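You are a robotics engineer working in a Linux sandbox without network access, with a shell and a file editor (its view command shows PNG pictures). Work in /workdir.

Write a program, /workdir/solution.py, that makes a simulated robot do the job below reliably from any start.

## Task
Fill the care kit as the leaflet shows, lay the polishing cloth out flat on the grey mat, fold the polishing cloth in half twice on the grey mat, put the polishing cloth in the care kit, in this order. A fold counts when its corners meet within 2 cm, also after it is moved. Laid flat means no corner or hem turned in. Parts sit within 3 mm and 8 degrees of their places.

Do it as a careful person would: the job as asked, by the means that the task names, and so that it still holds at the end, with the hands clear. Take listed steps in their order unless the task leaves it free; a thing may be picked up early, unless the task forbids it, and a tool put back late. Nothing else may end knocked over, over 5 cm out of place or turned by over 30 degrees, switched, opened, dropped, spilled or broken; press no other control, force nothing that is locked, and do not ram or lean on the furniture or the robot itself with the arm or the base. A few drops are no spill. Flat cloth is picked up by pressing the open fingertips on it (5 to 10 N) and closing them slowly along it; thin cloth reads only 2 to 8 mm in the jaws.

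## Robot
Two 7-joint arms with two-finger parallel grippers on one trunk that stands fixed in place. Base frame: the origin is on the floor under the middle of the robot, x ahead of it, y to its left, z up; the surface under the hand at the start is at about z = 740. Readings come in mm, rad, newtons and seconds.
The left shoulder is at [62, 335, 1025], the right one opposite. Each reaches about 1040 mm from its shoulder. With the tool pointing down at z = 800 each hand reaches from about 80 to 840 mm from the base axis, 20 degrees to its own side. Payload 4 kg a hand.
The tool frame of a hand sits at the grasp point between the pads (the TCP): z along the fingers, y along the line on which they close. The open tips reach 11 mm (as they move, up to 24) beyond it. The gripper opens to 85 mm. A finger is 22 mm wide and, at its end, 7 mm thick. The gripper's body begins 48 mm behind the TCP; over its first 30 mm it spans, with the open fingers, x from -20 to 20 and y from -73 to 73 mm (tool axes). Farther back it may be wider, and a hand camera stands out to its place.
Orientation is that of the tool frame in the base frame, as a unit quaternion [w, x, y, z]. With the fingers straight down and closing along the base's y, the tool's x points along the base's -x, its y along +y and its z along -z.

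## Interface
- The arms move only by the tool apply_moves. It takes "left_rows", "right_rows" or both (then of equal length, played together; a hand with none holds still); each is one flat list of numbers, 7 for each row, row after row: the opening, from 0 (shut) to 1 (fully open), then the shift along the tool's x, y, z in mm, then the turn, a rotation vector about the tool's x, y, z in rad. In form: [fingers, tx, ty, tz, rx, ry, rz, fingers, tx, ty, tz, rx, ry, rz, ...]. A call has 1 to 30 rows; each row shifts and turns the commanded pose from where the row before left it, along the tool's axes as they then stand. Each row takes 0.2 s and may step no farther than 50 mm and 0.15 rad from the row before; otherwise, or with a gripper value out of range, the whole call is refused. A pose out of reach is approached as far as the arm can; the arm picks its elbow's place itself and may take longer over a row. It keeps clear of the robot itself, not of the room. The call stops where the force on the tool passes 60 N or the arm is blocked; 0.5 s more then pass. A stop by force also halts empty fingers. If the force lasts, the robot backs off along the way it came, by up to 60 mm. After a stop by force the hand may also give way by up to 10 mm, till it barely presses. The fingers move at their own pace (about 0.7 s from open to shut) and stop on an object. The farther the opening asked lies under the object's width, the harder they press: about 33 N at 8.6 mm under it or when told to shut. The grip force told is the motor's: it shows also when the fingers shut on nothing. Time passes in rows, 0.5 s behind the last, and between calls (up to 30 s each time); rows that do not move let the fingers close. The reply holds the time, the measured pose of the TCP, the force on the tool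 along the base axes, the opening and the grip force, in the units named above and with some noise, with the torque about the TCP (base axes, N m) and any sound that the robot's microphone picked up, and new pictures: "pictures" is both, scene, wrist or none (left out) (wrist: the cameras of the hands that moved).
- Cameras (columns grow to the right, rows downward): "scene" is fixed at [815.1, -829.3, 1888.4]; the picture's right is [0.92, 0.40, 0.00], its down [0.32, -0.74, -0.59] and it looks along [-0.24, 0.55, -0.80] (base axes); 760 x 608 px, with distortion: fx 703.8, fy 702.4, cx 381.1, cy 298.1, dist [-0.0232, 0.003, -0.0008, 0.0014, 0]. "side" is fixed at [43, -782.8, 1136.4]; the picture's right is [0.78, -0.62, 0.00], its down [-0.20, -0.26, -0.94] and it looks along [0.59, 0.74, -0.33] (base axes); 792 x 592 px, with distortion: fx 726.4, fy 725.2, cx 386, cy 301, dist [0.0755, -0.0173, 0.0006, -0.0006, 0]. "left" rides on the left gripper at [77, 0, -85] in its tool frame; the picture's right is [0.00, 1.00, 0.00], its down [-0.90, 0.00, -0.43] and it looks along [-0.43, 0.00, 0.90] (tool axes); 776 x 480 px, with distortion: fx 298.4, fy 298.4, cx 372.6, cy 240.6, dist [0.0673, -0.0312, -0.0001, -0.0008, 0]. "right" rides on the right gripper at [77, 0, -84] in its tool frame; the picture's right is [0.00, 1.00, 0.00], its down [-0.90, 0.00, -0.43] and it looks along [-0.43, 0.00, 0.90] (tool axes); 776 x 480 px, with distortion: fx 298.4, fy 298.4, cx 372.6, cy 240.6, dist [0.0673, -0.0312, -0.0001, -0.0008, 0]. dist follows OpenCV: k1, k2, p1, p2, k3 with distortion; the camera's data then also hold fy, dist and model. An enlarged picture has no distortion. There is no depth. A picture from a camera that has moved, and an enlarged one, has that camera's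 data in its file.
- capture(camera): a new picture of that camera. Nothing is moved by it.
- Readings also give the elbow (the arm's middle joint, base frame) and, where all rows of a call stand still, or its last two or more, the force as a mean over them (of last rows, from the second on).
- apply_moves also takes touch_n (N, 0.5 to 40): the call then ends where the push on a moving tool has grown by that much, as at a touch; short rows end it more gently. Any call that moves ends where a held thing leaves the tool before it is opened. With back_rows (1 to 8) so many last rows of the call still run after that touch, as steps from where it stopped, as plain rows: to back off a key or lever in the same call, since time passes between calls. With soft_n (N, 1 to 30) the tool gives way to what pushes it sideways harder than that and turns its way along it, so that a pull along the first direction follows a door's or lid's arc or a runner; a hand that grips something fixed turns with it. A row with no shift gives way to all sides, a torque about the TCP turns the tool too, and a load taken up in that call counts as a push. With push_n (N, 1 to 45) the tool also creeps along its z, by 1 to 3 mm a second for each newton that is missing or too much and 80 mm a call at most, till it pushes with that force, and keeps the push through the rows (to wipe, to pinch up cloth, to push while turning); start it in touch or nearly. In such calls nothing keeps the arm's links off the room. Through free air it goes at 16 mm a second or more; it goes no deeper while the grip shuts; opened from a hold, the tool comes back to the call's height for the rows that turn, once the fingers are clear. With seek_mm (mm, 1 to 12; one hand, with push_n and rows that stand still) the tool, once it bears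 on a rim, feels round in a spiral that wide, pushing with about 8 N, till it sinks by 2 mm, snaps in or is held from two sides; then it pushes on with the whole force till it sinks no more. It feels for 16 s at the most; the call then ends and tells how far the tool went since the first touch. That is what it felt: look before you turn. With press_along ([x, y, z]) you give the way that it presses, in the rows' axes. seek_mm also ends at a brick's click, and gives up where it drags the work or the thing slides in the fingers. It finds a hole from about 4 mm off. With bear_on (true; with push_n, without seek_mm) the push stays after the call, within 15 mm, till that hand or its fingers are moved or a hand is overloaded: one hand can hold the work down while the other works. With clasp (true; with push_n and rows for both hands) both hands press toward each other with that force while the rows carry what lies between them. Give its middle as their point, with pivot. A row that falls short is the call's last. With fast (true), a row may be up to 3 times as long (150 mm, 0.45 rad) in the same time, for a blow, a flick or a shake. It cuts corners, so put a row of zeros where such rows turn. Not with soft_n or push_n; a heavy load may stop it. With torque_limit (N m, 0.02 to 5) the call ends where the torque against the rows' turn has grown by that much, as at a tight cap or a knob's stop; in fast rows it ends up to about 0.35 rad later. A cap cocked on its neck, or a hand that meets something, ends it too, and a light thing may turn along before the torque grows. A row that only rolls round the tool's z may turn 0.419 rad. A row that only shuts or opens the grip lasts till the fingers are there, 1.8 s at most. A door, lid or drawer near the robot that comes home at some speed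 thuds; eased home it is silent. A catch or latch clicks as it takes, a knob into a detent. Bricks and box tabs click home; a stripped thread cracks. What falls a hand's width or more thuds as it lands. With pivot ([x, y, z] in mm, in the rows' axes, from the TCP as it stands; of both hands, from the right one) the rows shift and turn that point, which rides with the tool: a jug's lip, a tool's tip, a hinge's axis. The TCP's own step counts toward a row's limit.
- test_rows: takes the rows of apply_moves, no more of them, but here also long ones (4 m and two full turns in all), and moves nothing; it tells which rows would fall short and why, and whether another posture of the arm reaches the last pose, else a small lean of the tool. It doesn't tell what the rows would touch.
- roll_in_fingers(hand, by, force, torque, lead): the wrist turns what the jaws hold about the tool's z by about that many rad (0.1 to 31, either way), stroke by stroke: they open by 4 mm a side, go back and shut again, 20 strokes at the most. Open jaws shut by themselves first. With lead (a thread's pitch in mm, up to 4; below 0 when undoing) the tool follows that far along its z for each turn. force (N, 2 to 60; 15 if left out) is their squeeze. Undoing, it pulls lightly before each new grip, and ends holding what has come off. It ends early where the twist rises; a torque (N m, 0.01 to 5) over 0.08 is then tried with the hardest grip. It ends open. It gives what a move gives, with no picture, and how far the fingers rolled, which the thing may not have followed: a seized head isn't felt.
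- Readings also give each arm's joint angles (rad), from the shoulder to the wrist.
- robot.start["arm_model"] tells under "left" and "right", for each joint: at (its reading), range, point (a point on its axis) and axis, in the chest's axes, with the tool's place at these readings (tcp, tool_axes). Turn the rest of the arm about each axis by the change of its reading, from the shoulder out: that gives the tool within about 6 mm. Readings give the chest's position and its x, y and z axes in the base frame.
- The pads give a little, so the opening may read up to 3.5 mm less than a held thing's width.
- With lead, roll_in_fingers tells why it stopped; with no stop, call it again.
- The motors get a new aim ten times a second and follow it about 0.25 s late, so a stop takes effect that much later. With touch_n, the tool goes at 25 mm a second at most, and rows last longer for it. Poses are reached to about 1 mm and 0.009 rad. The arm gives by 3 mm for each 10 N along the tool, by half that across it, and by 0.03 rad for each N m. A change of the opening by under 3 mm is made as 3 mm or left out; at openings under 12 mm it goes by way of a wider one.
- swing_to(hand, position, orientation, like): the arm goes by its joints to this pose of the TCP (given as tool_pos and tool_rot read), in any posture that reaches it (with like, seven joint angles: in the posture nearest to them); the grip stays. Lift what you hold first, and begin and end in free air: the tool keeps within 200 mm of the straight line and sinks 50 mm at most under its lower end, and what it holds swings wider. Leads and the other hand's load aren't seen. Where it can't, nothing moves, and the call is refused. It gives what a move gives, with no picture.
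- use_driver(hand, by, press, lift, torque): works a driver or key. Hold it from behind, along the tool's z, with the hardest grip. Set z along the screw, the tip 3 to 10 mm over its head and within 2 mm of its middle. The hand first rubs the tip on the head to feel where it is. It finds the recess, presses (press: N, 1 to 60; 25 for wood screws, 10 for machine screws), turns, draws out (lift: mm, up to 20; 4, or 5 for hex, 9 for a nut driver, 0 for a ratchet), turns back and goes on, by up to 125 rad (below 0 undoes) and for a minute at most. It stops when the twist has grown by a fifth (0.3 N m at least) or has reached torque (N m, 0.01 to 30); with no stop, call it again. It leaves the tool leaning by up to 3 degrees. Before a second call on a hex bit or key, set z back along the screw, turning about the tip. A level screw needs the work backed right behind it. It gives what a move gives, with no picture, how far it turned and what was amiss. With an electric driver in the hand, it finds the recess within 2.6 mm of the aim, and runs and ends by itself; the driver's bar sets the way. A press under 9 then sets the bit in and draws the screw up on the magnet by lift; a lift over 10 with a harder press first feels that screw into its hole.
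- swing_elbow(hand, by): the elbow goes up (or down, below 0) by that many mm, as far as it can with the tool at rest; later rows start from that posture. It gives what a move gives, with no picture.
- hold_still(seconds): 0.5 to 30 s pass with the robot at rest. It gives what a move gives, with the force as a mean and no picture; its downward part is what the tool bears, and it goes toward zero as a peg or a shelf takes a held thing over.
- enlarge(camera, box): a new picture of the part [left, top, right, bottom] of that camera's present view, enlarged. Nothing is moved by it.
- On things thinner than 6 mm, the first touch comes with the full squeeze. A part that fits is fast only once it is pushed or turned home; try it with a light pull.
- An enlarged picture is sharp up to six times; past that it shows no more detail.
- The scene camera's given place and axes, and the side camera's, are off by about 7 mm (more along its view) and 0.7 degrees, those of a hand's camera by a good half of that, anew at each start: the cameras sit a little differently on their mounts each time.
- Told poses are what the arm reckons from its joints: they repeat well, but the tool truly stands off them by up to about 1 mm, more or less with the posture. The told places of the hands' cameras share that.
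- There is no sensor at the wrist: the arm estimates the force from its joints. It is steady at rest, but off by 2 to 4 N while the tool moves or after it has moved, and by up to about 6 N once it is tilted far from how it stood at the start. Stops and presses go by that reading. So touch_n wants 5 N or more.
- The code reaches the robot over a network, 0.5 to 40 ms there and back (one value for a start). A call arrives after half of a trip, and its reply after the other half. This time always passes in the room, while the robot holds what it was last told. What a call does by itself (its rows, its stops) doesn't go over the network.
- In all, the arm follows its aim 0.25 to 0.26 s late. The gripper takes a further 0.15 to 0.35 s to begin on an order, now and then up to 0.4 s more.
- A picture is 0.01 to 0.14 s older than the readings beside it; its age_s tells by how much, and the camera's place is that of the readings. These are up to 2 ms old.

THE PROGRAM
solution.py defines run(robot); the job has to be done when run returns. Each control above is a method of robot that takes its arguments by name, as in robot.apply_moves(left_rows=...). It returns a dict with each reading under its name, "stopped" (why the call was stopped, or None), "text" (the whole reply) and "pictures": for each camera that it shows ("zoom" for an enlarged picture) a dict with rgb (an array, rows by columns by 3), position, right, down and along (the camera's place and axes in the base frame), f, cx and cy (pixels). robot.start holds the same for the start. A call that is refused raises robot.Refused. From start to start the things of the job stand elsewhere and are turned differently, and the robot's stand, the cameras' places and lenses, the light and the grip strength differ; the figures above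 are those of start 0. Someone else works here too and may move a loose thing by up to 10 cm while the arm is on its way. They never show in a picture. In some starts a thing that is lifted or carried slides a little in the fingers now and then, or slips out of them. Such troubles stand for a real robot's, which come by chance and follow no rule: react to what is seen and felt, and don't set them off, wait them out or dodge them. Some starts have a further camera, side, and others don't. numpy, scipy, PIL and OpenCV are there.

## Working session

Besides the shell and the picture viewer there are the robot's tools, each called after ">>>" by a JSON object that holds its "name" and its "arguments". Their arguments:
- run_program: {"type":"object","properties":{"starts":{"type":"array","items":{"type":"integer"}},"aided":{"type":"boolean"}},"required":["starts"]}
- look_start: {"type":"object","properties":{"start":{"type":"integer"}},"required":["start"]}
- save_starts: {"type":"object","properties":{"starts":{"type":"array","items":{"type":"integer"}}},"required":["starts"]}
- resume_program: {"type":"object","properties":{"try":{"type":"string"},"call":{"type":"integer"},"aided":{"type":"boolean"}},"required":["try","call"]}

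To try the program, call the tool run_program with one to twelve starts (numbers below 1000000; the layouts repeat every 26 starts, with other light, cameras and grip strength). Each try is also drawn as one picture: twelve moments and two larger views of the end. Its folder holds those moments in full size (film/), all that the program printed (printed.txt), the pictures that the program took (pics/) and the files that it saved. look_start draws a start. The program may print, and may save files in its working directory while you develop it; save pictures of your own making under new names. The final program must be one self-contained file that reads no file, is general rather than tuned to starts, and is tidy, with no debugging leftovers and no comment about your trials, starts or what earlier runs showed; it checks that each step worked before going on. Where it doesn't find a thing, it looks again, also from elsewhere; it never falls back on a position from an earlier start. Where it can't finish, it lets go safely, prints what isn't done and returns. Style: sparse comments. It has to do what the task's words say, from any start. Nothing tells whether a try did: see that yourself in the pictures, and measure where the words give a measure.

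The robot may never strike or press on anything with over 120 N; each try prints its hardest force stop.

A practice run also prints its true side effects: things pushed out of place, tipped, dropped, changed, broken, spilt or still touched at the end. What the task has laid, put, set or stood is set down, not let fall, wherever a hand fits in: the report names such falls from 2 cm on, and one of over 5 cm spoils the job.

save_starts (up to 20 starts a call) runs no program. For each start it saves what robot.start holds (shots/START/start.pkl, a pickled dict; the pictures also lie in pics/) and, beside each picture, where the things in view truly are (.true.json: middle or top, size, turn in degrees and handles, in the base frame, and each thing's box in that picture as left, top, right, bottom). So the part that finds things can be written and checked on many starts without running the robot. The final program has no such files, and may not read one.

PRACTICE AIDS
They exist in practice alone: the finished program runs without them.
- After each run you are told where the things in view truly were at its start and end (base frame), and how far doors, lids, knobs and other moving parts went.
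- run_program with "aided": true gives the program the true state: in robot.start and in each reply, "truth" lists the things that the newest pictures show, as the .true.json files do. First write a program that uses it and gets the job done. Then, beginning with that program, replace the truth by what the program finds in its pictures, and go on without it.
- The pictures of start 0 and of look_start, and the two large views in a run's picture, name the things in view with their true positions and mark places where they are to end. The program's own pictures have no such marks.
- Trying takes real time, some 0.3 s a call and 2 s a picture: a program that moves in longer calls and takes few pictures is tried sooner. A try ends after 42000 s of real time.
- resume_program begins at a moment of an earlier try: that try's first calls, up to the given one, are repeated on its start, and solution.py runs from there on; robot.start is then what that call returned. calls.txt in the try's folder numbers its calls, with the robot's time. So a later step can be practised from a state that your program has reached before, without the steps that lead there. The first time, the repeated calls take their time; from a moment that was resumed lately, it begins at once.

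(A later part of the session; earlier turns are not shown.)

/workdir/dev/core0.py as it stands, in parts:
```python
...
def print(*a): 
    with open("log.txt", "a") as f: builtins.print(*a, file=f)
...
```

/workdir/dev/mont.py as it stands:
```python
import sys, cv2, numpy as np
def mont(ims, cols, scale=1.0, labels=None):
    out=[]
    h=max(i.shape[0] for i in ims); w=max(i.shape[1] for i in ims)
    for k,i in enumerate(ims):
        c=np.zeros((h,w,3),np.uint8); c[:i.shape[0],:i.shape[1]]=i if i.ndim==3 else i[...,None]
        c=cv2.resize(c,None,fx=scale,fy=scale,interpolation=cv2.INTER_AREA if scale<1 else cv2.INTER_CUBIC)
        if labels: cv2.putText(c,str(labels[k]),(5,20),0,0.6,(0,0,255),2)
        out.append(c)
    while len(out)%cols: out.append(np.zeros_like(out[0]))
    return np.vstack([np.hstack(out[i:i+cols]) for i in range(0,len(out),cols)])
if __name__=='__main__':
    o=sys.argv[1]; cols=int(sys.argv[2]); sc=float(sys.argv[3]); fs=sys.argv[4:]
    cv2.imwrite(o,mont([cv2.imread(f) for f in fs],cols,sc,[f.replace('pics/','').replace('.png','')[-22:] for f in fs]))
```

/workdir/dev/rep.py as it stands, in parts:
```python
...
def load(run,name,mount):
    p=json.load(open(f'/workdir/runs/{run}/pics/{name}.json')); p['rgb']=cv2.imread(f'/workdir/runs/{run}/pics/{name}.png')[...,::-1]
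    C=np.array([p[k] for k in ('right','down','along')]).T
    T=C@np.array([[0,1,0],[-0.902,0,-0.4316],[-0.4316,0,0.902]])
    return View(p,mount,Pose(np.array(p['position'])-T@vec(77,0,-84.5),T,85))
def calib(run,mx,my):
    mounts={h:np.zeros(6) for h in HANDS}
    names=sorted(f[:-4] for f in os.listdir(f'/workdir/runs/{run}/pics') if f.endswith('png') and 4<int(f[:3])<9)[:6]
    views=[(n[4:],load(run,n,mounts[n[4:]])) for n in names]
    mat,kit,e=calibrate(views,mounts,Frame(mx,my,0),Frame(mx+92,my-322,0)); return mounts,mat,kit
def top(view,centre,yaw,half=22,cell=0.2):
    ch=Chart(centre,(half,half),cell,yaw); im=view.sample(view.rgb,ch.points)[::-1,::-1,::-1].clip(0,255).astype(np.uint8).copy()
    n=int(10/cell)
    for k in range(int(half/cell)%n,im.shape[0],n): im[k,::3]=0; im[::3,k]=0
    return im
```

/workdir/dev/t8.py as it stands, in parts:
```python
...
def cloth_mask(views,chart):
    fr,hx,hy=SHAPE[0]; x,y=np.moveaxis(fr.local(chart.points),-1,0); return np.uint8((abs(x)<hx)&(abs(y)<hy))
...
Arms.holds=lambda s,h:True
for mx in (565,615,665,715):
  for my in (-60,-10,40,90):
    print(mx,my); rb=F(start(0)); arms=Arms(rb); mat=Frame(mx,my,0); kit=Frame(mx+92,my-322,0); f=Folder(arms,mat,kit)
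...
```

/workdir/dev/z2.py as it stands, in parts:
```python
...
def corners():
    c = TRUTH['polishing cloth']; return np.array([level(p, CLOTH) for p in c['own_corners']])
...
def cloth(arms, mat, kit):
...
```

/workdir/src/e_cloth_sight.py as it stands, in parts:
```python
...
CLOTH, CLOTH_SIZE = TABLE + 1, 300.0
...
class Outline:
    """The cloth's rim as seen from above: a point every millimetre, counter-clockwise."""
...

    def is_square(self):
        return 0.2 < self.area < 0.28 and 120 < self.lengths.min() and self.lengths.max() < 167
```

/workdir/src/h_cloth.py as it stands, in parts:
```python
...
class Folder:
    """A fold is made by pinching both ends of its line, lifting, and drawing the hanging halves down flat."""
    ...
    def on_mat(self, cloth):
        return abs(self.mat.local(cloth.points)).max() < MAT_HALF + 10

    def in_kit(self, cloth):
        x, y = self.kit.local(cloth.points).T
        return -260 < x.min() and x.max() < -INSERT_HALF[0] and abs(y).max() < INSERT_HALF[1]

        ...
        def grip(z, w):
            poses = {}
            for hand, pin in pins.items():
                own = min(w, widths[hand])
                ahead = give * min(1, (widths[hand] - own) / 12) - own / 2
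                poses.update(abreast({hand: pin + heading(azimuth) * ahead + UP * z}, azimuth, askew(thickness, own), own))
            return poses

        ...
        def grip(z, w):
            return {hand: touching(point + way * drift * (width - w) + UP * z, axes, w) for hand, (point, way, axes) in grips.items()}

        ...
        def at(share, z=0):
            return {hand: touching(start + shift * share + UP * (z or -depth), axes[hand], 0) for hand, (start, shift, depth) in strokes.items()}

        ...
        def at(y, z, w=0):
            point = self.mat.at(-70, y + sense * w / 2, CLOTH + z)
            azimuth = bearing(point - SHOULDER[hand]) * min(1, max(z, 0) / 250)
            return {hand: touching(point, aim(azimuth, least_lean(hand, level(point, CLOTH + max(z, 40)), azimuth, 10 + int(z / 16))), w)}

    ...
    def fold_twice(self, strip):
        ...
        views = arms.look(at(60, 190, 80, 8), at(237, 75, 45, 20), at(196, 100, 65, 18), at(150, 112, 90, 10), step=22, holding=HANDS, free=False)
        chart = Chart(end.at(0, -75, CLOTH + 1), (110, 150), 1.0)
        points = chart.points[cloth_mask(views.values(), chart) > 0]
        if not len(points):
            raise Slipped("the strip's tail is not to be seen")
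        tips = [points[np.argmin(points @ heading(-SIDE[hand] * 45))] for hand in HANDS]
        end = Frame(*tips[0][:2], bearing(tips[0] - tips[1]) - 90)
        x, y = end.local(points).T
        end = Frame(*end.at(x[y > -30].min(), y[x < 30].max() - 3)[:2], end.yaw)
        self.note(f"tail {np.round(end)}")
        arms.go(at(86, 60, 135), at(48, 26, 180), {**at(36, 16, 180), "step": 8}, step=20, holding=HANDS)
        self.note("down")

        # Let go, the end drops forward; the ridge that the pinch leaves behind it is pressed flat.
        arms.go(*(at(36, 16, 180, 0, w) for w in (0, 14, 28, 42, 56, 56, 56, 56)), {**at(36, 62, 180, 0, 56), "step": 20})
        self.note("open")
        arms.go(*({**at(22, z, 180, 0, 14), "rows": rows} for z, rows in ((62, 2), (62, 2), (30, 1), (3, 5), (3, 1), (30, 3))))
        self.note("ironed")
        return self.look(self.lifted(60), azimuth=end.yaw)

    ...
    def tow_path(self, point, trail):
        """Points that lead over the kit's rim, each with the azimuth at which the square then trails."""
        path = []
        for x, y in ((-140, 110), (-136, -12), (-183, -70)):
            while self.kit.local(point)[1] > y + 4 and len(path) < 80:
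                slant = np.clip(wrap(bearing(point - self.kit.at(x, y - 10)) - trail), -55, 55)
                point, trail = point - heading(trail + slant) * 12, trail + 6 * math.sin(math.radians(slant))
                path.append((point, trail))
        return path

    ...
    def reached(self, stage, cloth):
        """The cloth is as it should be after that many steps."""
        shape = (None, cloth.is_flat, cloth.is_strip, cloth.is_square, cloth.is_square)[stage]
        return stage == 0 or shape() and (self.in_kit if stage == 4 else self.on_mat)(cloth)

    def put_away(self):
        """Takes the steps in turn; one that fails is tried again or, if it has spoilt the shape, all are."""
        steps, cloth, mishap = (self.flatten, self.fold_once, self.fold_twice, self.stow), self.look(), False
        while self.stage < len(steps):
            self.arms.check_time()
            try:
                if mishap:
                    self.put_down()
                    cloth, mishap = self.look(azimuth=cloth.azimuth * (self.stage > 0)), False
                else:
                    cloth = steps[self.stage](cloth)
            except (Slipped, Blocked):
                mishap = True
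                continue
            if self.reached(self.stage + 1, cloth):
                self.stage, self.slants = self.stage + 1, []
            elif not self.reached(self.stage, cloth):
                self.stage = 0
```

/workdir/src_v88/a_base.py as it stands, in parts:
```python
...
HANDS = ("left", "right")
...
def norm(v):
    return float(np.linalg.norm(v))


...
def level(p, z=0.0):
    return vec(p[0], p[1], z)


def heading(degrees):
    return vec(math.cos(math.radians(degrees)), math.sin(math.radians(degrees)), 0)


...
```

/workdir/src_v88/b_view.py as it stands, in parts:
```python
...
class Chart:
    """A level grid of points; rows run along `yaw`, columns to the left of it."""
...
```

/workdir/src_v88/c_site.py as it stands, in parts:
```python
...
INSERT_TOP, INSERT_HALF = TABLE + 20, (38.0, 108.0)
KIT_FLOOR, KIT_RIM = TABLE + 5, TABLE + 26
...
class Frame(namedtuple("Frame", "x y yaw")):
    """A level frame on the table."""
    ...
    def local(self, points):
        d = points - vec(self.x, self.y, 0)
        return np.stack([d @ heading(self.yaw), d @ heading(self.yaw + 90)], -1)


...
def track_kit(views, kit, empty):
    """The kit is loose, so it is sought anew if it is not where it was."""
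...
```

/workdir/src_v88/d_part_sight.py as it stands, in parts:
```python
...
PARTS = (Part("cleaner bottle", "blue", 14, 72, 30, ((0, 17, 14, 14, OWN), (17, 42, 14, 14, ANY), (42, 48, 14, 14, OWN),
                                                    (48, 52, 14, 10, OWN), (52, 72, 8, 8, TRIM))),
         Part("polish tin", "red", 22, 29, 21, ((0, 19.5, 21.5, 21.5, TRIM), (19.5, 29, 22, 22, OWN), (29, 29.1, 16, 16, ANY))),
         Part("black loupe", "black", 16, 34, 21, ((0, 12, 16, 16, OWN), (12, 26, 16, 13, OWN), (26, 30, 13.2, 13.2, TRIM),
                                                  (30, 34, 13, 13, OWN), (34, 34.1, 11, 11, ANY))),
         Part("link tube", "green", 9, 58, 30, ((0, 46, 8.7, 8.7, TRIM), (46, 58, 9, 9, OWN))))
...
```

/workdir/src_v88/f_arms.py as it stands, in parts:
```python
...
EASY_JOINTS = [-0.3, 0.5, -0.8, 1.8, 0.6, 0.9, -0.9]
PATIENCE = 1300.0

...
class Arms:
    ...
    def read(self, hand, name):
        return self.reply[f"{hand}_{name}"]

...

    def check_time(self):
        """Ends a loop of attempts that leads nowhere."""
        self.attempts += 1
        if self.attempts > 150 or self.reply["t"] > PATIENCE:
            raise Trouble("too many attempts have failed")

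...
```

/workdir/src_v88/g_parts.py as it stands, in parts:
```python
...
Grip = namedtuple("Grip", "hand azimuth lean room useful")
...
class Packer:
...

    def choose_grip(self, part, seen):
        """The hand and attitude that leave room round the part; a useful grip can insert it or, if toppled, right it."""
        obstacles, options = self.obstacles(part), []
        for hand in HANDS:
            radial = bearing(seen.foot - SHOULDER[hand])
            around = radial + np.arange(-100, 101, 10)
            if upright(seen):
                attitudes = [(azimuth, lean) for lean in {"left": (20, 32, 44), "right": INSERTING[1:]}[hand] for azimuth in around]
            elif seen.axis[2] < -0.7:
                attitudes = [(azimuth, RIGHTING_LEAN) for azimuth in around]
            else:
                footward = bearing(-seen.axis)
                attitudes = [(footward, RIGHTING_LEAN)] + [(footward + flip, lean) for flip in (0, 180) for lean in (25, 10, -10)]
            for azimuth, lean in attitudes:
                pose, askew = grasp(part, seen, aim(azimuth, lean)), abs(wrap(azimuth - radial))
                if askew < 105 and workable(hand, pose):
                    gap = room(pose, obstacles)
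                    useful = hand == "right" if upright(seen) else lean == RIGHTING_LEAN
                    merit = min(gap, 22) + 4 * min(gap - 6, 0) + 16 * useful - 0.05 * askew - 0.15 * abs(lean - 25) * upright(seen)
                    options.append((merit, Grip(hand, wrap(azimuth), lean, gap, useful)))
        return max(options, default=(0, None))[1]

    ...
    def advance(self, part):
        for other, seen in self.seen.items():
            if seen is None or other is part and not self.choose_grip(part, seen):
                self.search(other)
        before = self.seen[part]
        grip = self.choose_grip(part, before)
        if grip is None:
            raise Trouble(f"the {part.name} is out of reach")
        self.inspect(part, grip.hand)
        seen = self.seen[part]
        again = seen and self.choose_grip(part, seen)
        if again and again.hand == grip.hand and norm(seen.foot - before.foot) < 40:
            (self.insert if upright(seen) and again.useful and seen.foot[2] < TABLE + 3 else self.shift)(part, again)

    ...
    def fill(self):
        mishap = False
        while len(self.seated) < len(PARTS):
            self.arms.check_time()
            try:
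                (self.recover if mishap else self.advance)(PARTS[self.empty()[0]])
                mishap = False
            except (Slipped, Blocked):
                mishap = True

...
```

```bash
cd /workdir && cp -r src src_v89 && python - <<'E'
def sub(p,*pairs):
    s=open(p).read()
    for a,b in pairs:
        assert s.count(a)==1,(p,a,s.count(a)); s=s.replace(a,b)
    open(p,'w').write(s)
sub('src/h_cloth.py',
 ('return -260 < x.min() and x.max() < -INSERT_HALF[0] and abs(y).max() < INSERT_HALF[1]','return -274 < x.min() and x.max() < 10 - INSERT_HALF[0] and abs(y).max() < INSERT_HALF[1] + 12'),
 ('y[x < 30].max() - 3)','y[x < 30].max() + 4)'),
 ('at(86, 60, 135), at(48, 26, 180), {**at(36, 16, 180), "step": 8}','at(94, 60, 135), at(56, 26, 180), {**at(44, 16, 180), "step": 8}'),
 ('at(36, 16, 180, 0, w)','at(44, 16, 180, 0, w)'),('at(36, 62, 180, 0, 56)','at(44, 62, 180, 0, 56)'),('at(22, z, 180, 0, 14)','at(30, z, 180, 0, 14)'),
 ('(-183, -70)','(-165, -70)'),
 ('''        while self.stage < len(steps):
            self.arms.check_time()''','''        begun = self.arms.reply["t"]
        while self.stage < len(steps):
            self.arms.check_time(begun + CLOTH_PATIENCE + 90 * self.stage)'''))
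sub('src/f_arms.py',
 ('PATIENCE = 1300.0','PARTS_PATIENCE, CLOTH_PATIENCE = 560.0, 100.0       # seconds within which a new attempt is still begun'),
 ('def check_time(self):','def check_time(self, deadline):'),('self.reply["t"] > PATIENCE','self.reply["t"] > deadline'))
sub('src/g_parts.py',
 ('def choose_grip(self, part, seen):','def choose_grip(self, part, seen, left_bonus=0):'),
 ('options.append((merit, Grip(','options.append((merit + left_bonus * (hand == "left"), Grip('),
 ('again = seen and self.choose_grip(part, seen)','again = seen and self.choose_grip(part, seen, 22 * (grip.hand == "left"))'),
 ('''        mishap = False
        while len(self.seated) < len(PARTS):
            self.arms.check_time()''','''        mishap, begun = False, self.arms.reply["t"]
        while len(self.seated) < len(PARTS):
            self.arms.check_time(begun + PARTS_PATIENCE)'''))
sub('src/e_cloth_sight.py',
 ('''    def is_square(self):
        return 0.2 < self.area < 0.28 and 120 < self.lengths.min() and self.lengths.max() < 167''',
 '''    def is_square(self):
        return 0.2 < self.area < 0.28 and 110 < self.lengths.min() and self.lengths.max() < 169

    def step(self, corner):
        """How far apart the outermost layers end at a corner."""
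        near = self.points[np.linalg.norm(self.points - self.corners[corner], axis=1) < 45]
        return norm(np.subtract(*(near[np.argmax(near @ heading(self.azimuth + 45 + 90 * corner + s))] for s in (-28, 28))))'''))
E
cat > /tmp/c.py <<'E'
exec(open('/workdir/dev/rep.py').read())
L=[(598,615,-60,'137','151','152'),(599,715,-10,'209','221','222'),(599,715,-10,'316','328','329'),(605,565,-60,'120','135','136'),(605,565,-60,'352','363','364'),(619,615,-10,'150','163','165'),(617,665,90,'218','231','232')]
for s,mx,my,a,c,d in L:
    run=f'089_start{s}'; M,mat,kit=calib(run,mx,my)
    o=Outline([load(run,f'{a}_{h}',M[h]) for h in HANDS],mat.at(z=CLOTH+1),0)
    V=[load(run,f'{n}_right',M['right']) for n in (c,d)]; kit=track_kit(V,kit,[]) or kit
    k=Outline(V,kit.at(-150,0,KIT_FLOOR+2),kit.yaw+20); f=Folder(None,mat,kit)
    print(s,a,'mat',[round(o.step(i)) for i in range(4)],f.reached(3,o),'kit',[round(k.step(i)) for i in range(4)],f.reached(4,k))
E
OMP_NUM_THREADS=1 python /tmp/c.py; grep -n "check_time\|PATIENCE" src/*
```

```text
598 137 mat [10, 17, 13, 9] True kit [19, 18, 35, 8] True
599 209 mat [11, 5, 9, 6] True kit [27, 11, 23, 7] True
599 316 mat [5, 4, 6, 10] True kit [3, 7, 19, 2] True
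605 120 mat [12, 4, 6, 5] True kit [28, 13, 6, 7] True
605 352 mat [6, 12, 8, 12] True kit [23, 11, 33, 7] True
619 150 mat [9, 17, 5, 6] True kit [31, 16, 6, 4] True
617 218 mat [23, 22, 16, 10] True kit [21, 9, 29, 3] True
src/f_arms.py:6:PARTS_PATIENCE, CLOTH_PATIENCE = 560.0, 100.0       # seconds within which a new attempt is still begun
src/f_arms.py:141:    def check_time(self, deadline):
src/g_parts.py:306:            self.arms.check_time(begun + PARTS_PATIENCE)
src/h_cloth.py:413:            self.arms.check_time(begun + CLOTH_PATIENCE + 90 * self.stage)
```

```bash
cd /workdir && python - <<'E'
p='src/h_cloth.py'; s=open(p).read()
a='''        return stage == 0 or shape() and (self.in_kit if stage == 4 else self.on_mat)(cloth)'''
b='''        return stage == 0 or shape() and (self.in_kit(cloth) and cloth.step(0) < 27 if stage == 4 else self.on_mat(cloth))'''
assert a in s; open(p,'w').write(s.replace(a,b))
E
sed -i 's/for mx in (565,615,665,715):/for mx in (565,715):/; s/for my in (-60,-10,40,90):/for my in (-10,):/' dev/t8.py; OMP_NUM_THREADS=1 timeout 300 python dev/t8.py 2>&1 | grep -v next | cut -c1-200; dev/final.sh | grep -v "unused local"; cp solution.py dev/final_090.py; python -c "import ast;ast.parse(open('solution.py').read())"
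```

```text
565 -10
    lean 10
   lean 11
   tow 34 [(-101, 279, 116), (-111, 232, 103), (-121, 185, 94), (-132, 138, 88), (-139, 91, 86), (-138, 43, 87), (-136, -5, 89), (-151, -50, 82), (-161, -72, 79)]
  t 355.4 True True True
715 -10
    lean 32
   lean 11
   tow 34 [(-125, 278, 118), (-129, 230, 107), (-133, 182, 99), (-137, 134, 94), (-139, 87, 92), (-137, 39, 91), (-136, -9, 91), (-154, -54, 83), (-163, -76, 80)]
  t 358.4 True True True
1564 solution.py
```

>>> {"name": "run_program", "arguments": {"starts": [624,625,626,627,628,629,630,631,632,633,634,635], "aided": false}}

```text
start 624: the program ran to its end; ended at 358 s after 119 calls; force stops 0; side effects: none; picture: runs/090_start624/film.png
truly, at the start (base frame, mm): link tube middle [605.0, 358.0, 769.0], turned -48.0 degrees; cleaner bottle middle [671.0, 206.0, 776.0], turned 177.0 degrees; polish tin middle [589.0, 259.0, 754.0], turned 154.0 degrees; black loupe middle [766.0, 289.0, 757.0], turned -10.0 degrees; polishing cloth middle [627.0, -71.0, 748.0], its own corners [[506.0, -50.0, 741.0], [457.0, -130.0, 749.0], [724.0, -157.0, 741.0], [728.0, 84.0, 742.0]], 44% lying open; grey mat top [615.0, -60.0, 740.0], turned -90.0 degrees; care kit top [557.0, -382.0, 745.0], turned -90.0 degrees; care kit middle [595.0, -382.0, 753.0], turned -90.0 degrees; care kit leaflet middle [884.0, -69.0, 873.0], turned -89.0 degrees
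truly, at the end (base frame, mm): link tube middle [708.0, -466.0, 774.0], turned -70.0 degrees; cleaner bottle middle [708.0, -300.0, 781.0], turned -175.0 degrees; polish tin middle [707.0, -357.0, 759.0], turned 155.0 degrees; black loupe middle [708.0, -416.0, 762.0], turned -22.0 degrees; polishing cloth middle [553.0, -393.0, 749.0], its own corners [[570.0, -295.0, 748.0], [571.0, -301.0, 748.0], [568.0, -294.0, 748.0], [585.0, -296.0, 747.0]], 26% lying open; grey mat top [615.0, -60.0, 740.0], turned -90.0 degrees; care kit top [557.0, -382.0, 745.0], turned -90.0 degrees; care kit middle [595.0, -382.0, 753.0], turned -90.0 degrees; care kit leaflet middle [884.0, -69.0, 873.0], turned -89.0 degrees; steel clamp nut middle [478.0, -744.0, 755.0], turned -90.0 degrees; tool rest middle [545.0, -766.0, 765.0], turned -90.0 degrees
The kit is filled, and the cloth lies folded in it.

start 625: the program ran to its end; ended at 393 s after 127 calls; force stops 0; side effects: none; picture: runs/090_start625/film.png
truly, at the start (base frame, mm): link tube middle [663.0, 289.0, 769.0], turned 45.0 degrees; cleaner bottle middle [741.0, 306.0, 776.0], turned 0.0 degrees; polish tin middle [769.0, 427.0, 754.0], turned 79.0 degrees; black loupe middle [667.0, 229.0, 757.0], turned 131.0 degrees; polishing cloth middle [710.0, -27.0, 748.0], its own corners [[600.0, 24.0, 741.0], [531.0, -37.0, 748.0], [783.0, -134.0, 741.0], [853.0, 94.0, 741.0]], 44% lying open; grey mat top [715.0, -10.0, 740.0], turned -90.0 degrees; care kit top [657.0, -332.0, 745.0], turned -90.0 degrees; care kit middle [695.0, -332.0, 753.0], turned -90.0 degrees
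truly, at the end (base frame, mm): link tube middle [807.0, -415.0, 774.0], turned 37.0 degrees; cleaner bottle middle [807.0, -250.0, 781.0], turned -8.0 degrees; polish tin middle [807.0, -306.0, 759.0], turned 60.0 degrees; black loupe middle [807.0, -366.0, 762.0], turned 127.0 degrees; polishing cloth middle [651.0, -332.0, 749.0], its own corners [[661.0, -234.0, 749.0], [660.0, -238.0, 750.0], [654.0, -233.0, 747.0], [676.0, -231.0, 747.0]], 26% lying open; grey mat top [715.0, -10.0, 740.0], turned -90.0 degrees; care kit top [657.0, -332.0, 745.0], turned -90.0 degrees; care kit middle [695.0, -332.0, 753.0], turned -90.0 degrees; care kit leaflet middle [1020.0, -83.0, 873.0], turned -90.0 degrees; steel clamp nut middle [578.0, -694.0, 755.0], turned -90.0 degrees; tool rest middle [645.0, -716.0, 765.0], turned -90.0 degrees; brass bearing cap middle [718.0, -720.0, 752.0], turned -90.0 degrees
The kit is filled, and the cloth lies folded in it.

start 626: the program ran to its end; ended at 375 s after 127 calls; force stops 0; side effects: none; picture: runs/090_start626/film.png
truly, at the start (base frame, mm): link tube middle [605.0, 343.0, 769.0], turned -121.0 degrees; cleaner bottle middle [523.0, 251.0, 776.0], turned -161.0 degrees; polish tin middle [660.0, 263.0, 754.0], turned 72.0 degrees; black loupe middle [743.0, 316.0, 757.0], turned -96.0 degrees; polishing cloth middle [665.0, 26.0, 748.0], its own corners [[545.0, 4.0, 741.0], [524.0, -85.0, 748.0], [785.0, -22.0, 741.0], [710.0, 206.0, 742.0]], 44% lying open; grey mat top [665.0, -10.0, 740.0], turned -90.0 degrees; care kit top [607.0, -332.0, 745.0], turned -90.0 degrees; care kit middle [645.0, -332.0, 753.0], turned -90.0 degrees
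truly, at the end (base frame, mm): link tube middle [757.0, -416.0, 774.0], turned -135.0 degrees; cleaner bottle middle [757.0, -249.0, 781.0], turned -163.0 degrees; polish tin middle [757.0, -306.0, 759.0], turned 66.0 degrees; black loupe middle [757.0, -366.0, 762.0], turned -107.0 degrees; polishing cloth middle [602.0, -344.0, 749.0], its own corners [[623.0, -246.0, 749.0], [623.0, -253.0, 748.0], [607.0, -244.0, 748.0], [622.0, -245.0, 748.0]], 25% lying open; grey mat top [665.0, -10.0, 740.0], turned -90.0 degrees; care kit top [607.0, -332.0, 745.0], turned -90.0 degrees; care kit middle [645.0, -332.0, 753.0], turned -90.0 degrees; steel clamp nut middle [528.0, -694.0, 755.0], turned -90.0 degrees; tool rest middle [595.0, -716.0, 765.0], turned -90.0 degrees; brass bearing cap middle [668.0, -720.0, 752.0], turned -90.0 degrees
The kit is filled, and the cloth lies folded in it.

start 627: the program ran to its end; ended at 416 s after 142 calls; force stops 0; side effects: none; picture: runs/090_start627/film.png
truly, at the start (base frame, mm): link tube middle [771.0, 270.0, 769.0], turned -60.0 degrees; cleaner bottle middle [721.0, 241.0, 776.0], turned 149.0 degrees; polish tin middle [671.0, 306.0, 754.0], turned 82.0 degrees; black loupe middle [607.0, 369.0, 757.0], turned 38.0 degrees; polishing cloth middle [703.0, 17.0, 748.0], its own corners [[582.0, 40.0, 741.0], [531.0, -36.0, 749.0], [797.0, -73.0, 741.0], [809.0, 169.0, 742.0]], 44% lying open; grey mat top [715.0, -10.0, 740.0], turned -90.0 degrees; care kit top [657.0, -332.0, 745.0], turned -90.0 degrees; care kit middle [695.0, -332.0, 753.0], turned -90.0 degrees
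truly, at the end (base frame, mm): link tube middle [806.0, -417.0, 774.0], turned -68.0 degrees; cleaner bottle middle [807.0, -251.0, 781.0], turned 144.0 degrees; polish tin middle [807.0, -307.0, 759.0], turned 72.0 degrees; black loupe middle [806.0, -366.0, 762.0], turned 39.0 degrees; polishing cloth middle [663.0, -335.0, 749.0], its own corners [[697.0, -248.0, 748.0], [699.0, -254.0, 747.0], [681.0, -236.0, 749.0], [694.0, -240.0, 747.0]], 25% lying open; grey mat top [715.0, -10.0, 740.0], turned -90.0 degrees; care kit top [656.0, -332.0, 745.0], turned -90.0 degrees; care kit middle [694.0, -332.0, 753.0], turned -90.0 degrees; steel clamp nut middle [578.0, -694.0, 755.0], turned -90.0 degrees; tool rest middle [645.0, -716.0, 765.0], turned -90.0 degrees; care kit leaflet middle [972.0, 6.0, 873.0], turned -92.0 degrees
The kit is filled, and the cloth lies folded in it.

start 628: the program ran to its end; ended at 366 s after 123 calls; force stops 0; side effects: none; picture: runs/090_start628/film.png
truly, at the start (base frame, mm): link tube middle [554.0, 398.0, 769.0], turned 162.0 degrees; cleaner bottle middle [542.0, 258.0, 776.0], turned -160.0 degrees; polish tin middle [718.0, 300.0, 754.0], turned -124.0 degrees; black loupe middle [609.0, 278.0, 757.0], turned -77.0 degrees; polishing cloth middle [602.0, 53.0, 748.0], its own corners [[488.0, 96.0, 741.0], [424.0, 30.0, 749.0], [683.0, -49.0, 741.0], [736.0, 184.0, 742.0]], 45% lying open; grey mat top [615.0, 40.0, 740.0], turned -90.0 degrees; care kit top [557.0, -282.0, 745.0], turned -90.0 degrees; care kit middle [595.0, -282.0, 753.0], turned -90.0 degrees; care kit leaflet middle [915.0, -130.0, 873.0], turned -79.0 degrees
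truly, at the end (base frame, mm): link tube middle [708.0, -367.0, 774.0], turned 145.0 degrees; cleaner bottle middle [707.0, -200.0, 781.0], turned -161.0 degrees; polish tin middle [706.0, -256.0, 759.0], turned -132.0 degrees; black loupe middle [707.0, -316.0, 762.0], turned -76.0 degrees; polishing cloth middle [561.0, -277.0, 749.0], its own corners [[585.0, -182.0, 749.0], [586.0, -192.0, 748.0], [573.0, -177.0, 748.0], [594.0, -177.0, 748.0]], 26% lying open; grey mat top [615.0, 40.0, 740.0], turned -90.0 degrees; care kit top [557.0, -282.0, 745.0], turned -90.0 degrees; care kit middle [595.0, -282.0, 753.0], turned -90.0 degrees; care kit leaflet middle [915.0, -130.0, 873.0], turned -79.0 degrees; steel clamp nut middle [478.0, -644.0, 755.0], turned -90.0 degrees; tool rest middle [545.0, -666.0, 765.0], turned -90.0 degrees; brass bearing cap middle [618.0, -670.0, 752.0], turned -90.0 degrees
The kit is filled, and the cloth lies folded in it.

start 629: the program ran to its end; ended at 343 s after 117 calls; force stops 0; side effects: none; picture: runs/090_start629/film.png
truly, at the start (base frame, mm): link tube middle [484.0, 324.0, 769.0], turned -56.0 degrees; cleaner bottle middle [427.0, 252.0, 776.0], turned -24.0 degrees; polish tin middle [663.0, 262.0, 754.0], turned -157.0 degrees; black loupe middle [620.0, 413.0, 757.0], turned 21.0 degrees; polishing cloth middle [605.0, 37.0, 748.0], its own corners [[484.0, 49.0, 741.0], [439.0, -30.0, 748.0], [709.0, -43.0, 741.0], [699.0, 198.0, 742.0]], 44% lying open; grey mat top [615.0, 40.0, 740.0], turned -90.0 degrees; care kit top [557.0, -282.0, 745.0], turned -90.0 degrees; care kit middle [595.0, -282.0, 753.0], turned -90.0 degrees
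truly, at the end (base frame, mm): link tube middle [707.0, -367.0, 774.0], turned -63.0 degrees; cleaner bottle middle [707.0, -200.0, 781.0], turned -32.0 degrees; polish tin middle [707.0, -256.0, 759.0], turned -156.0 degrees; black loupe middle [707.0, -315.0, 762.0], turned 5.0 degrees; polishing cloth middle [557.0, -283.0, 749.0], its own corners [[582.0, -194.0, 754.0], [573.0, -190.0, 750.0], [566.0, -185.0, 749.0], [581.0, -182.0, 748.0]], 25% lying open; grey mat top [615.0, 40.0, 740.0], turned -90.0 degrees; care kit top [557.0, -282.0, 745.0], turned -90.0 degrees; care kit middle [595.0, -282.0, 753.0], turned -90.0 degrees; care kit leaflet middle [895.0, -41.0, 873.0], turned -83.0 degrees; steel clamp nut middle [478.0, -644.0, 755.0], turned -90.0 degrees; tool rest middle [545.0, -666.0, 765.0], turned -90.0 degrees; brass bearing cap middle [618.0, -670.0, 752.0], turned -90.0 degrees
The kit is filled, and the cloth lies folded in it.

start 630: the program ran to its end; ended at 374 s after 121 calls; force stops 0; side effects: none; picture: runs/090_start630/film.png
truly, at the start (base frame, mm): link tube middle [772.0, 351.0, 769.0], turned 83.0 degrees; cleaner bottle middle [702.0, 399.0, 776.0], turned -2.0 degrees; polish tin middle [556.0, 255.0, 754.0], turned -10.0 degrees; black loupe middle [458.0, 287.0, 757.0], turned -9.0 degrees; polishing cloth middle [657.0, 15.0, 747.0], its own corners [[539.0, -15.0, 741.0], [522.0, -103.0, 745.0], [781.0, -24.0, 741.0], [693.0, 198.0, 741.0]], 44% lying open; grey mat top [615.0, -10.0, 740.0], turned -90.0 degrees; care kit top [557.0, -332.0, 745.0], turned -90.0 degrees; care kit middle [595.0, -332.0, 753.0], turned -90.0 degrees
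truly, at the end (base frame, mm): link tube middle [707.0, -416.0, 774.0], turned 68.0 degrees; cleaner bottle middle [707.0, -249.0, 781.0], turned -28.0 degrees; polish tin middle [707.0, -307.0, 759.0], turned -10.0 degrees; black loupe middle [707.0, -366.0, 762.0], turned -16.0 degrees; polishing cloth middle [562.0, -342.0, 749.0], its own corners [[593.0, -232.0, 746.0], [596.0, -245.0, 747.0], [565.0, -251.0, 746.0], [610.0, -255.0, 747.0]], 27% lying open; grey mat top [615.0, -10.0, 740.0], turned -90.0 degrees; care kit top [557.0, -332.0, 745.0], turned -90.0 degrees; care kit middle [595.0, -332.0, 753.0], turned -90.0 degrees; care kit leaflet middle [911.0, -109.0, 873.0], turned -96.0 degrees; steel clamp nut middle [478.0, -694.0, 755.0], turned -90.0 degrees; tool rest middle [545.0, -716.0, 765.0], turned -90.0 degrees
The kit is filled, and the cloth lies folded in it.

start 631: the program ran to its end; ended at 335 s after 107 calls; force stops 0; side effects: none; picture: runs/090_start631/film.png
truly, at the start (base frame, mm): link tube middle [719.0, 203.0, 769.0], turned 174.0 degrees; cleaner bottle middle [400.0, 178.0, 776.0], turned 180.0 degrees; polish tin middle [541.0, 337.0, 754.0], turned -51.0 degrees; black loupe middle [557.0, 218.0, 757.0], turned 67.0 degrees; polishing cloth middle [546.0, -59.0, 748.0], its own corners [[426.0, -30.0, 741.0], [374.0, -103.0, 742.0], [635.0, -151.0, 741.0], [660.0, 88.0, 742.0]], 44% lying open; grey mat top [565.0, -60.0, 740.0], turned -90.0 degrees; care kit top [507.0, -382.0, 745.0], turned -90.0 degrees; care kit middle [545.0, -382.0, 753.0], turned -90.0 degrees
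truly, at the end (base frame, mm): link tube middle [655.0, -465.0, 774.0], turned 171.0 degrees; cleaner bottle middle [655.0, -299.0, 781.0], turned 173.0 degrees; polish tin middle [655.0, -355.0, 759.0], turned -56.0 degrees; black loupe middle [654.0, -415.0, 762.0], turned 69.0 degrees; polishing cloth middle [510.0, -373.0, 749.0], its own corners [[532.0, -270.0, 767.0], [537.0, -272.0, 748.0], [510.0, -278.0, 746.0], [546.0, -281.0, 747.0]], 26% lying open; grey mat top [565.0, -60.0, 740.0], turned -90.0 degrees; care kit top [504.0, -380.0, 745.0], turned -90.0 degrees; care kit middle [542.0, -380.0, 753.0], turned -90.0 degrees; care kit leaflet middle [848.0, -254.0, 873.0], turned -87.0 degrees; tool rest middle [495.0, -766.0, 765.0], turned -90.0 degrees
The kit is filled, and the cloth lies folded in it.

start 632: the program ran to its end; ended at 393 s after 136 calls; force stops 0; side effects: none; picture: runs/090_start632/film.png
truly, at the start (base frame, mm): link tube middle [545.0, 432.0, 769.0], turned 167.0 degrees; cleaner bottle middle [523.0, 307.0, 776.0], turned 12.0 degrees; polish tin middle [677.0, 376.0, 754.0], turned -81.0 degrees; black loupe middle [703.0, 288.0, 757.0], turned 141.0 degrees; polishing cloth middle [634.0, 41.0, 747.0], its own corners [[513.0, 56.0, 741.0], [465.0, -18.0, 743.0], [734.0, -42.0, 741.0], [734.0, 198.0, 742.0]], 44% lying open; grey mat top [665.0, 40.0, 740.0], turned -90.0 degrees; care kit top [607.0, -282.0, 745.0], turned -90.0 degrees; care kit middle [645.0, -282.0, 753.0], turned -90.0 degrees
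truly, at the end (base frame, mm): link tube middle [758.0, -366.0, 774.0], turned 152.0 degrees; cleaner bottle middle [757.0, -199.0, 781.0], turned 9.0 degrees; polish tin middle [757.0, -255.0, 759.0], turned -90.0 degrees; black loupe middle [757.0, -315.0, 762.0], turned 130.0 degrees; polishing cloth middle [606.0, -289.0, 749.0], its own corners [[626.0, -190.0, 753.0], [629.0, -201.0, 748.0], [620.0, -189.0, 748.0], [630.0, -191.0, 748.0]], 25% lying open; grey mat top [665.0, 40.0, 740.0], turned -90.0 degrees; care kit top [607.0, -282.0, 745.0], turned -90.0 degrees; care kit middle [645.0, -282.0, 753.0], turned -90.0 degrees; care kit leaflet middle [921.0, 1.0, 873.0], turned -92.0 degrees; steel clamp nut middle [528.0, -644.0, 755.0], turned -90.0 degrees; tool rest middle [595.0, -666.0, 765.0], turned -90.0 degrees
The kit is filled, and the cloth lies folded in it.

start 633: the program ran to its end; ended at 381 s after 129 calls; force stops 0; side effects: none; picture: runs/090_start633/film.png
truly, at the start (base frame, mm): link tube middle [697.0, 231.0, 769.0], turned 101.0 degrees; cleaner bottle middle [735.0, 301.0, 776.0], turned 152.0 degrees; polish tin middle [883.0, 173.0, 754.0], turned -104.0 degrees; black loupe middle [496.0, 199.0, 757.0], turned 95.0 degrees; polishing cloth middle [605.0, -24.0, 748.0], its own corners [[499.0, 38.0, 741.0], [426.0, -19.0, 748.0], [665.0, -141.0, 741.0], [757.0, 84.0, 742.0]], 44% lying open; grey mat top [615.0, -60.0, 740.0], turned -90.0 degrees; care kit top [557.0, -382.0, 745.0], turned -90.0 degrees; care kit middle [595.0, -382.0, 753.0], turned -90.0 degrees; care kit leaflet middle [912.0, -196.0, 873.0], turned -91.0 degrees
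truly, at the end (base frame, mm): link tube middle [708.0, -467.0, 774.0], turned 95.0 degrees; cleaner bottle middle [708.0, -299.0, 781.0], turned 148.0 degrees; polish tin middle [708.0, -357.0, 759.0], turned -99.0 degrees; black loupe middle [708.0, -416.0, 762.0], turned 94.0 degrees; polishing cloth middle [555.0, -389.0, 749.0], its own corners [[570.0, -289.0, 750.0], [576.0, -299.0, 748.0], [559.0, -289.0, 750.0], [581.0, -290.0, 747.0]], 26% lying open; grey mat top [615.0, -60.0, 740.0], turned -90.0 degrees; care kit top [557.0, -382.0, 745.0], turned -90.0 degrees; care kit middle [595.0, -382.0, 753.0], turned -90.0 degrees; care kit leaflet middle [912.0, -196.0, 873.0], turned -91.0 degrees; steel clamp nut middle [478.0, -744.0, 755.0], turned -90.0 degrees; tool rest middle [545.0, -766.0, 765.0], turned -90.0 degrees
The kit is filled, and the cloth lies folded in it.

start 634: the program ran to its end; ended at 327 s after 106 calls; force stops 0; side effects: none; picture: runs/090_start634/film.png
truly, at the start (base frame, mm): link tube middle [706.0, 179.0, 769.0], turned -83.0 degrees; cleaner bottle middle [610.0, 230.0, 776.0], turned 128.0 degrees; polish tin middle [886.0, 196.0, 754.0], turned 113.0 degrees; black loupe middle [714.0, 382.0, 757.0], turned 87.0 degrees; polishing cloth middle [628.0, -70.0, 748.0], its own corners [[512.0, -33.0, 741.0], [452.0, -104.0, 746.0], [713.0, -168.0, 741.0], [752.0, 68.0, 741.0]], 44% lying open; grey mat top [615.0, -60.0, 740.0], turned -90.0 degrees; care kit top [557.0, -382.0, 745.0], turned -90.0 degrees
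truly, at the end (base frame, mm): link tube middle [707.0, -466.0, 774.0], turned -72.0 degrees; cleaner bottle middle [708.0, -301.0, 781.0], turned 130.0 degrees; polish tin middle [707.0, -357.0, 759.0], turned 108.0 degrees; black loupe middle [707.0, -416.0, 762.0], turned 58.0 degrees; polishing cloth middle [568.0, -59.0, 748.0], its own corners [[504.0, 46.0, 741.0], [609.0, -63.0, 748.0], [466.0, -103.0, 741.0], [512.0, 42.0, 741.0]], 31% lying open; grey mat top [615.0, -60.0, 740.0], turned -90.0 degrees; care kit top [557.0, -382.0, 745.0], turned -90.0 degrees; care kit middle [595.0, -382.0, 753.0], turned -90.0 degrees; care kit leaflet middle [909.0, -153.0, 873.0], turned -99.0 degrees
Stopped: too many attempts have failed
Not done: lay the cloth flat; fold it once; fold it again; put it in the kit

start 635: the program ran to its end; ended at 389 s after 128 calls; force stops 0; side effects: none; picture: runs/090_start635/film.png
truly, at the start (base frame, mm): link tube middle [680.0, 305.0, 769.0], turned 121.0 degrees; cleaner bottle middle [550.0, 344.0, 776.0], turned -97.0 degrees; polish tin middle [574.0, 265.0, 754.0], turned -179.0 degrees; black loupe middle [710.0, 255.0, 757.0], turned -129.0 degrees; polishing cloth middle [709.0, 42.0, 748.0], its own corners [[589.0, 17.0, 741.0], [571.0, -70.0, 742.0], [826.0, -7.0, 741.0], [750.0, 224.0, 742.0]], 44% lying open; grey mat top [665.0, 40.0, 740.0], turned -90.0 degrees; care kit top [607.0, -282.0, 745.0], turned -90.0 degrees; care kit middle [645.0, -282.0, 753.0], turned -90.0 degrees
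truly, at the end (base frame, mm): link tube middle [757.0, -366.0, 774.0], turned 114.0 degrees; cleaner bottle middle [758.0, -199.0, 781.0], turned -102.0 degrees; polish tin middle [757.0, -256.0, 759.0], turned -179.0 degrees; black loupe middle [758.0, -316.0, 762.0], turned -101.0 degrees; polishing cloth middle [598.0, -289.0, 750.0], its own corners [[613.0, -195.0, 749.0], [608.0, -202.0, 749.0], [600.0, -190.0, 750.0], [623.0, -190.0, 748.0]], 26% lying open; grey mat top [665.0, 40.0, 740.0], turned -90.0 degrees; care kit top [607.0, -282.0, 745.0], turned -90.0 degrees; care kit middle [645.0, -282.0, 753.0], turned -90.0 degrees; care kit leaflet middle [970.0, -51.0, 873.0], turned -80.0 degrees; steel clamp nut middle [528.0, -644.0, 755.0], turned -90.0 degrees; tool rest middle [595.0, -666.0, 765.0], turned -90.0 degrees
The kit is filled, and the cloth lies folded in it.
```

```bash
cd /workdir && cat > /tmp/d.py <<'E'
exec(open('/workdir/dev/rep.py').read())
MATS={624:(615,-60),625:(715,-10),626:(665,-10),627:(715,-10),628:(615,40),629:(615,40),630:(615,-10),631:(565,-60),632:(665,40),633:(615,-60),635:(665,40)}
ims=[];lab=[];whole=[];wl=[]
for s,(mx,my) in MATS.items():
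    run=f'090_start{s}'; M,mat,kit=calib(run,mx,my)
    fs=sorted(f[:-4] for f in os.listdir(f'/workdir/runs/{run}/pics') if f.endswith('png'))
    both=[f[:3] for f in fs if f.endswith('left') and f[:3]+'_right' in fs]
    st,tl,sq=both[-6:-3]
    V=[load(run,f'{st}_{h}',M[h]) for h in HANDS]; o=Outline(V,mat.at(z=CLOTH+1),-20)
    ims.append(top(V[0],level(o.corners[0],743),o.azimuth,30,0.3)); lab.append(f'{s} strip')
    V=[load(run,f'{tl}_{h}',M[h]) for h in HANDS]
    for v in V: v.clear[:]=1
    end=Frame(min(560,mx-125),my+125,0); ch=Chart(end.at(0,-75,CLOTH+1),(110,150),1.0); P=ch.points[cloth_mask(V,ch)>0]; tip=P[np.argmin(P@heading(-45))]
    ims.append(top(V[0],level(tip,742),0,30,0.3)); lab.append(f'tail')
    whole.append(top(V[0],end.at(50,-70,742),0,110,0.75)); wl.append(f'{s}')
    print(s,st,tl,sq,o.lengths.round(),end.local(tip).round())
    V=[load(run,f'{sq}_{h}',M[h]) for h in HANDS]; o=Outline(V,mat.at(z=CLOTH+1),0)
    ims.append(top(V[0],level(tip,744),0,30,0.3)); lab.append('square')
cv2.imwrite('/workdir/view/m.png',mont(ims,9,1,lab)); cv2.imwrite('/workdir/view/m2.png',mont(whole,6,1,wl))
E
OMP_NUM_THREADS=1 python /tmp/d.py; ls runs/090_start634/pics | grep png | tail -22 | tr '\n' ' '
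```

```text
624 127 132 134 [158. 136. 162. 144.] [ 19. -17.]
625 139 144 145 [169. 145. 169. 170.] [ 8. -9.]
626 137 142 145 [179. 130. 123. 197.] [  5. -20.]
627 155 160 161 [174. 140. 133. 192.] [7. 1.]
628 134 139 142 [181. 149. 168. 199.] [  8. -13.]
629 127 132 135 [186. 135. 128. 201.] [  7. -21.]
630 131 136 139 [209.  99. 193. 139.] [ -1. -19.]
631 115 120 122 [162. 145. 169. 161.] [5. 2.]
632 149 154 156 [183. 139. 170. 172.] [  0. -15.]
633 139 144 147 [178. 125. 117. 193.] [ 20. -17.]
635 137 142 144 [159. 124. 154. 131.] [ 25. -15.]
085_right.png 087_right.png 091_right.png 096_right.png 097_right.png 099_left.png 099_right.png 102_left.png 102_right.png 112_left.png 112_right.png 115_left.png 115_right.png 117_left.png 117_right.png 124_left.png 124_right.png 128_left.png 131_left.png 131_right.png 136_left.png 136_right.png 
```

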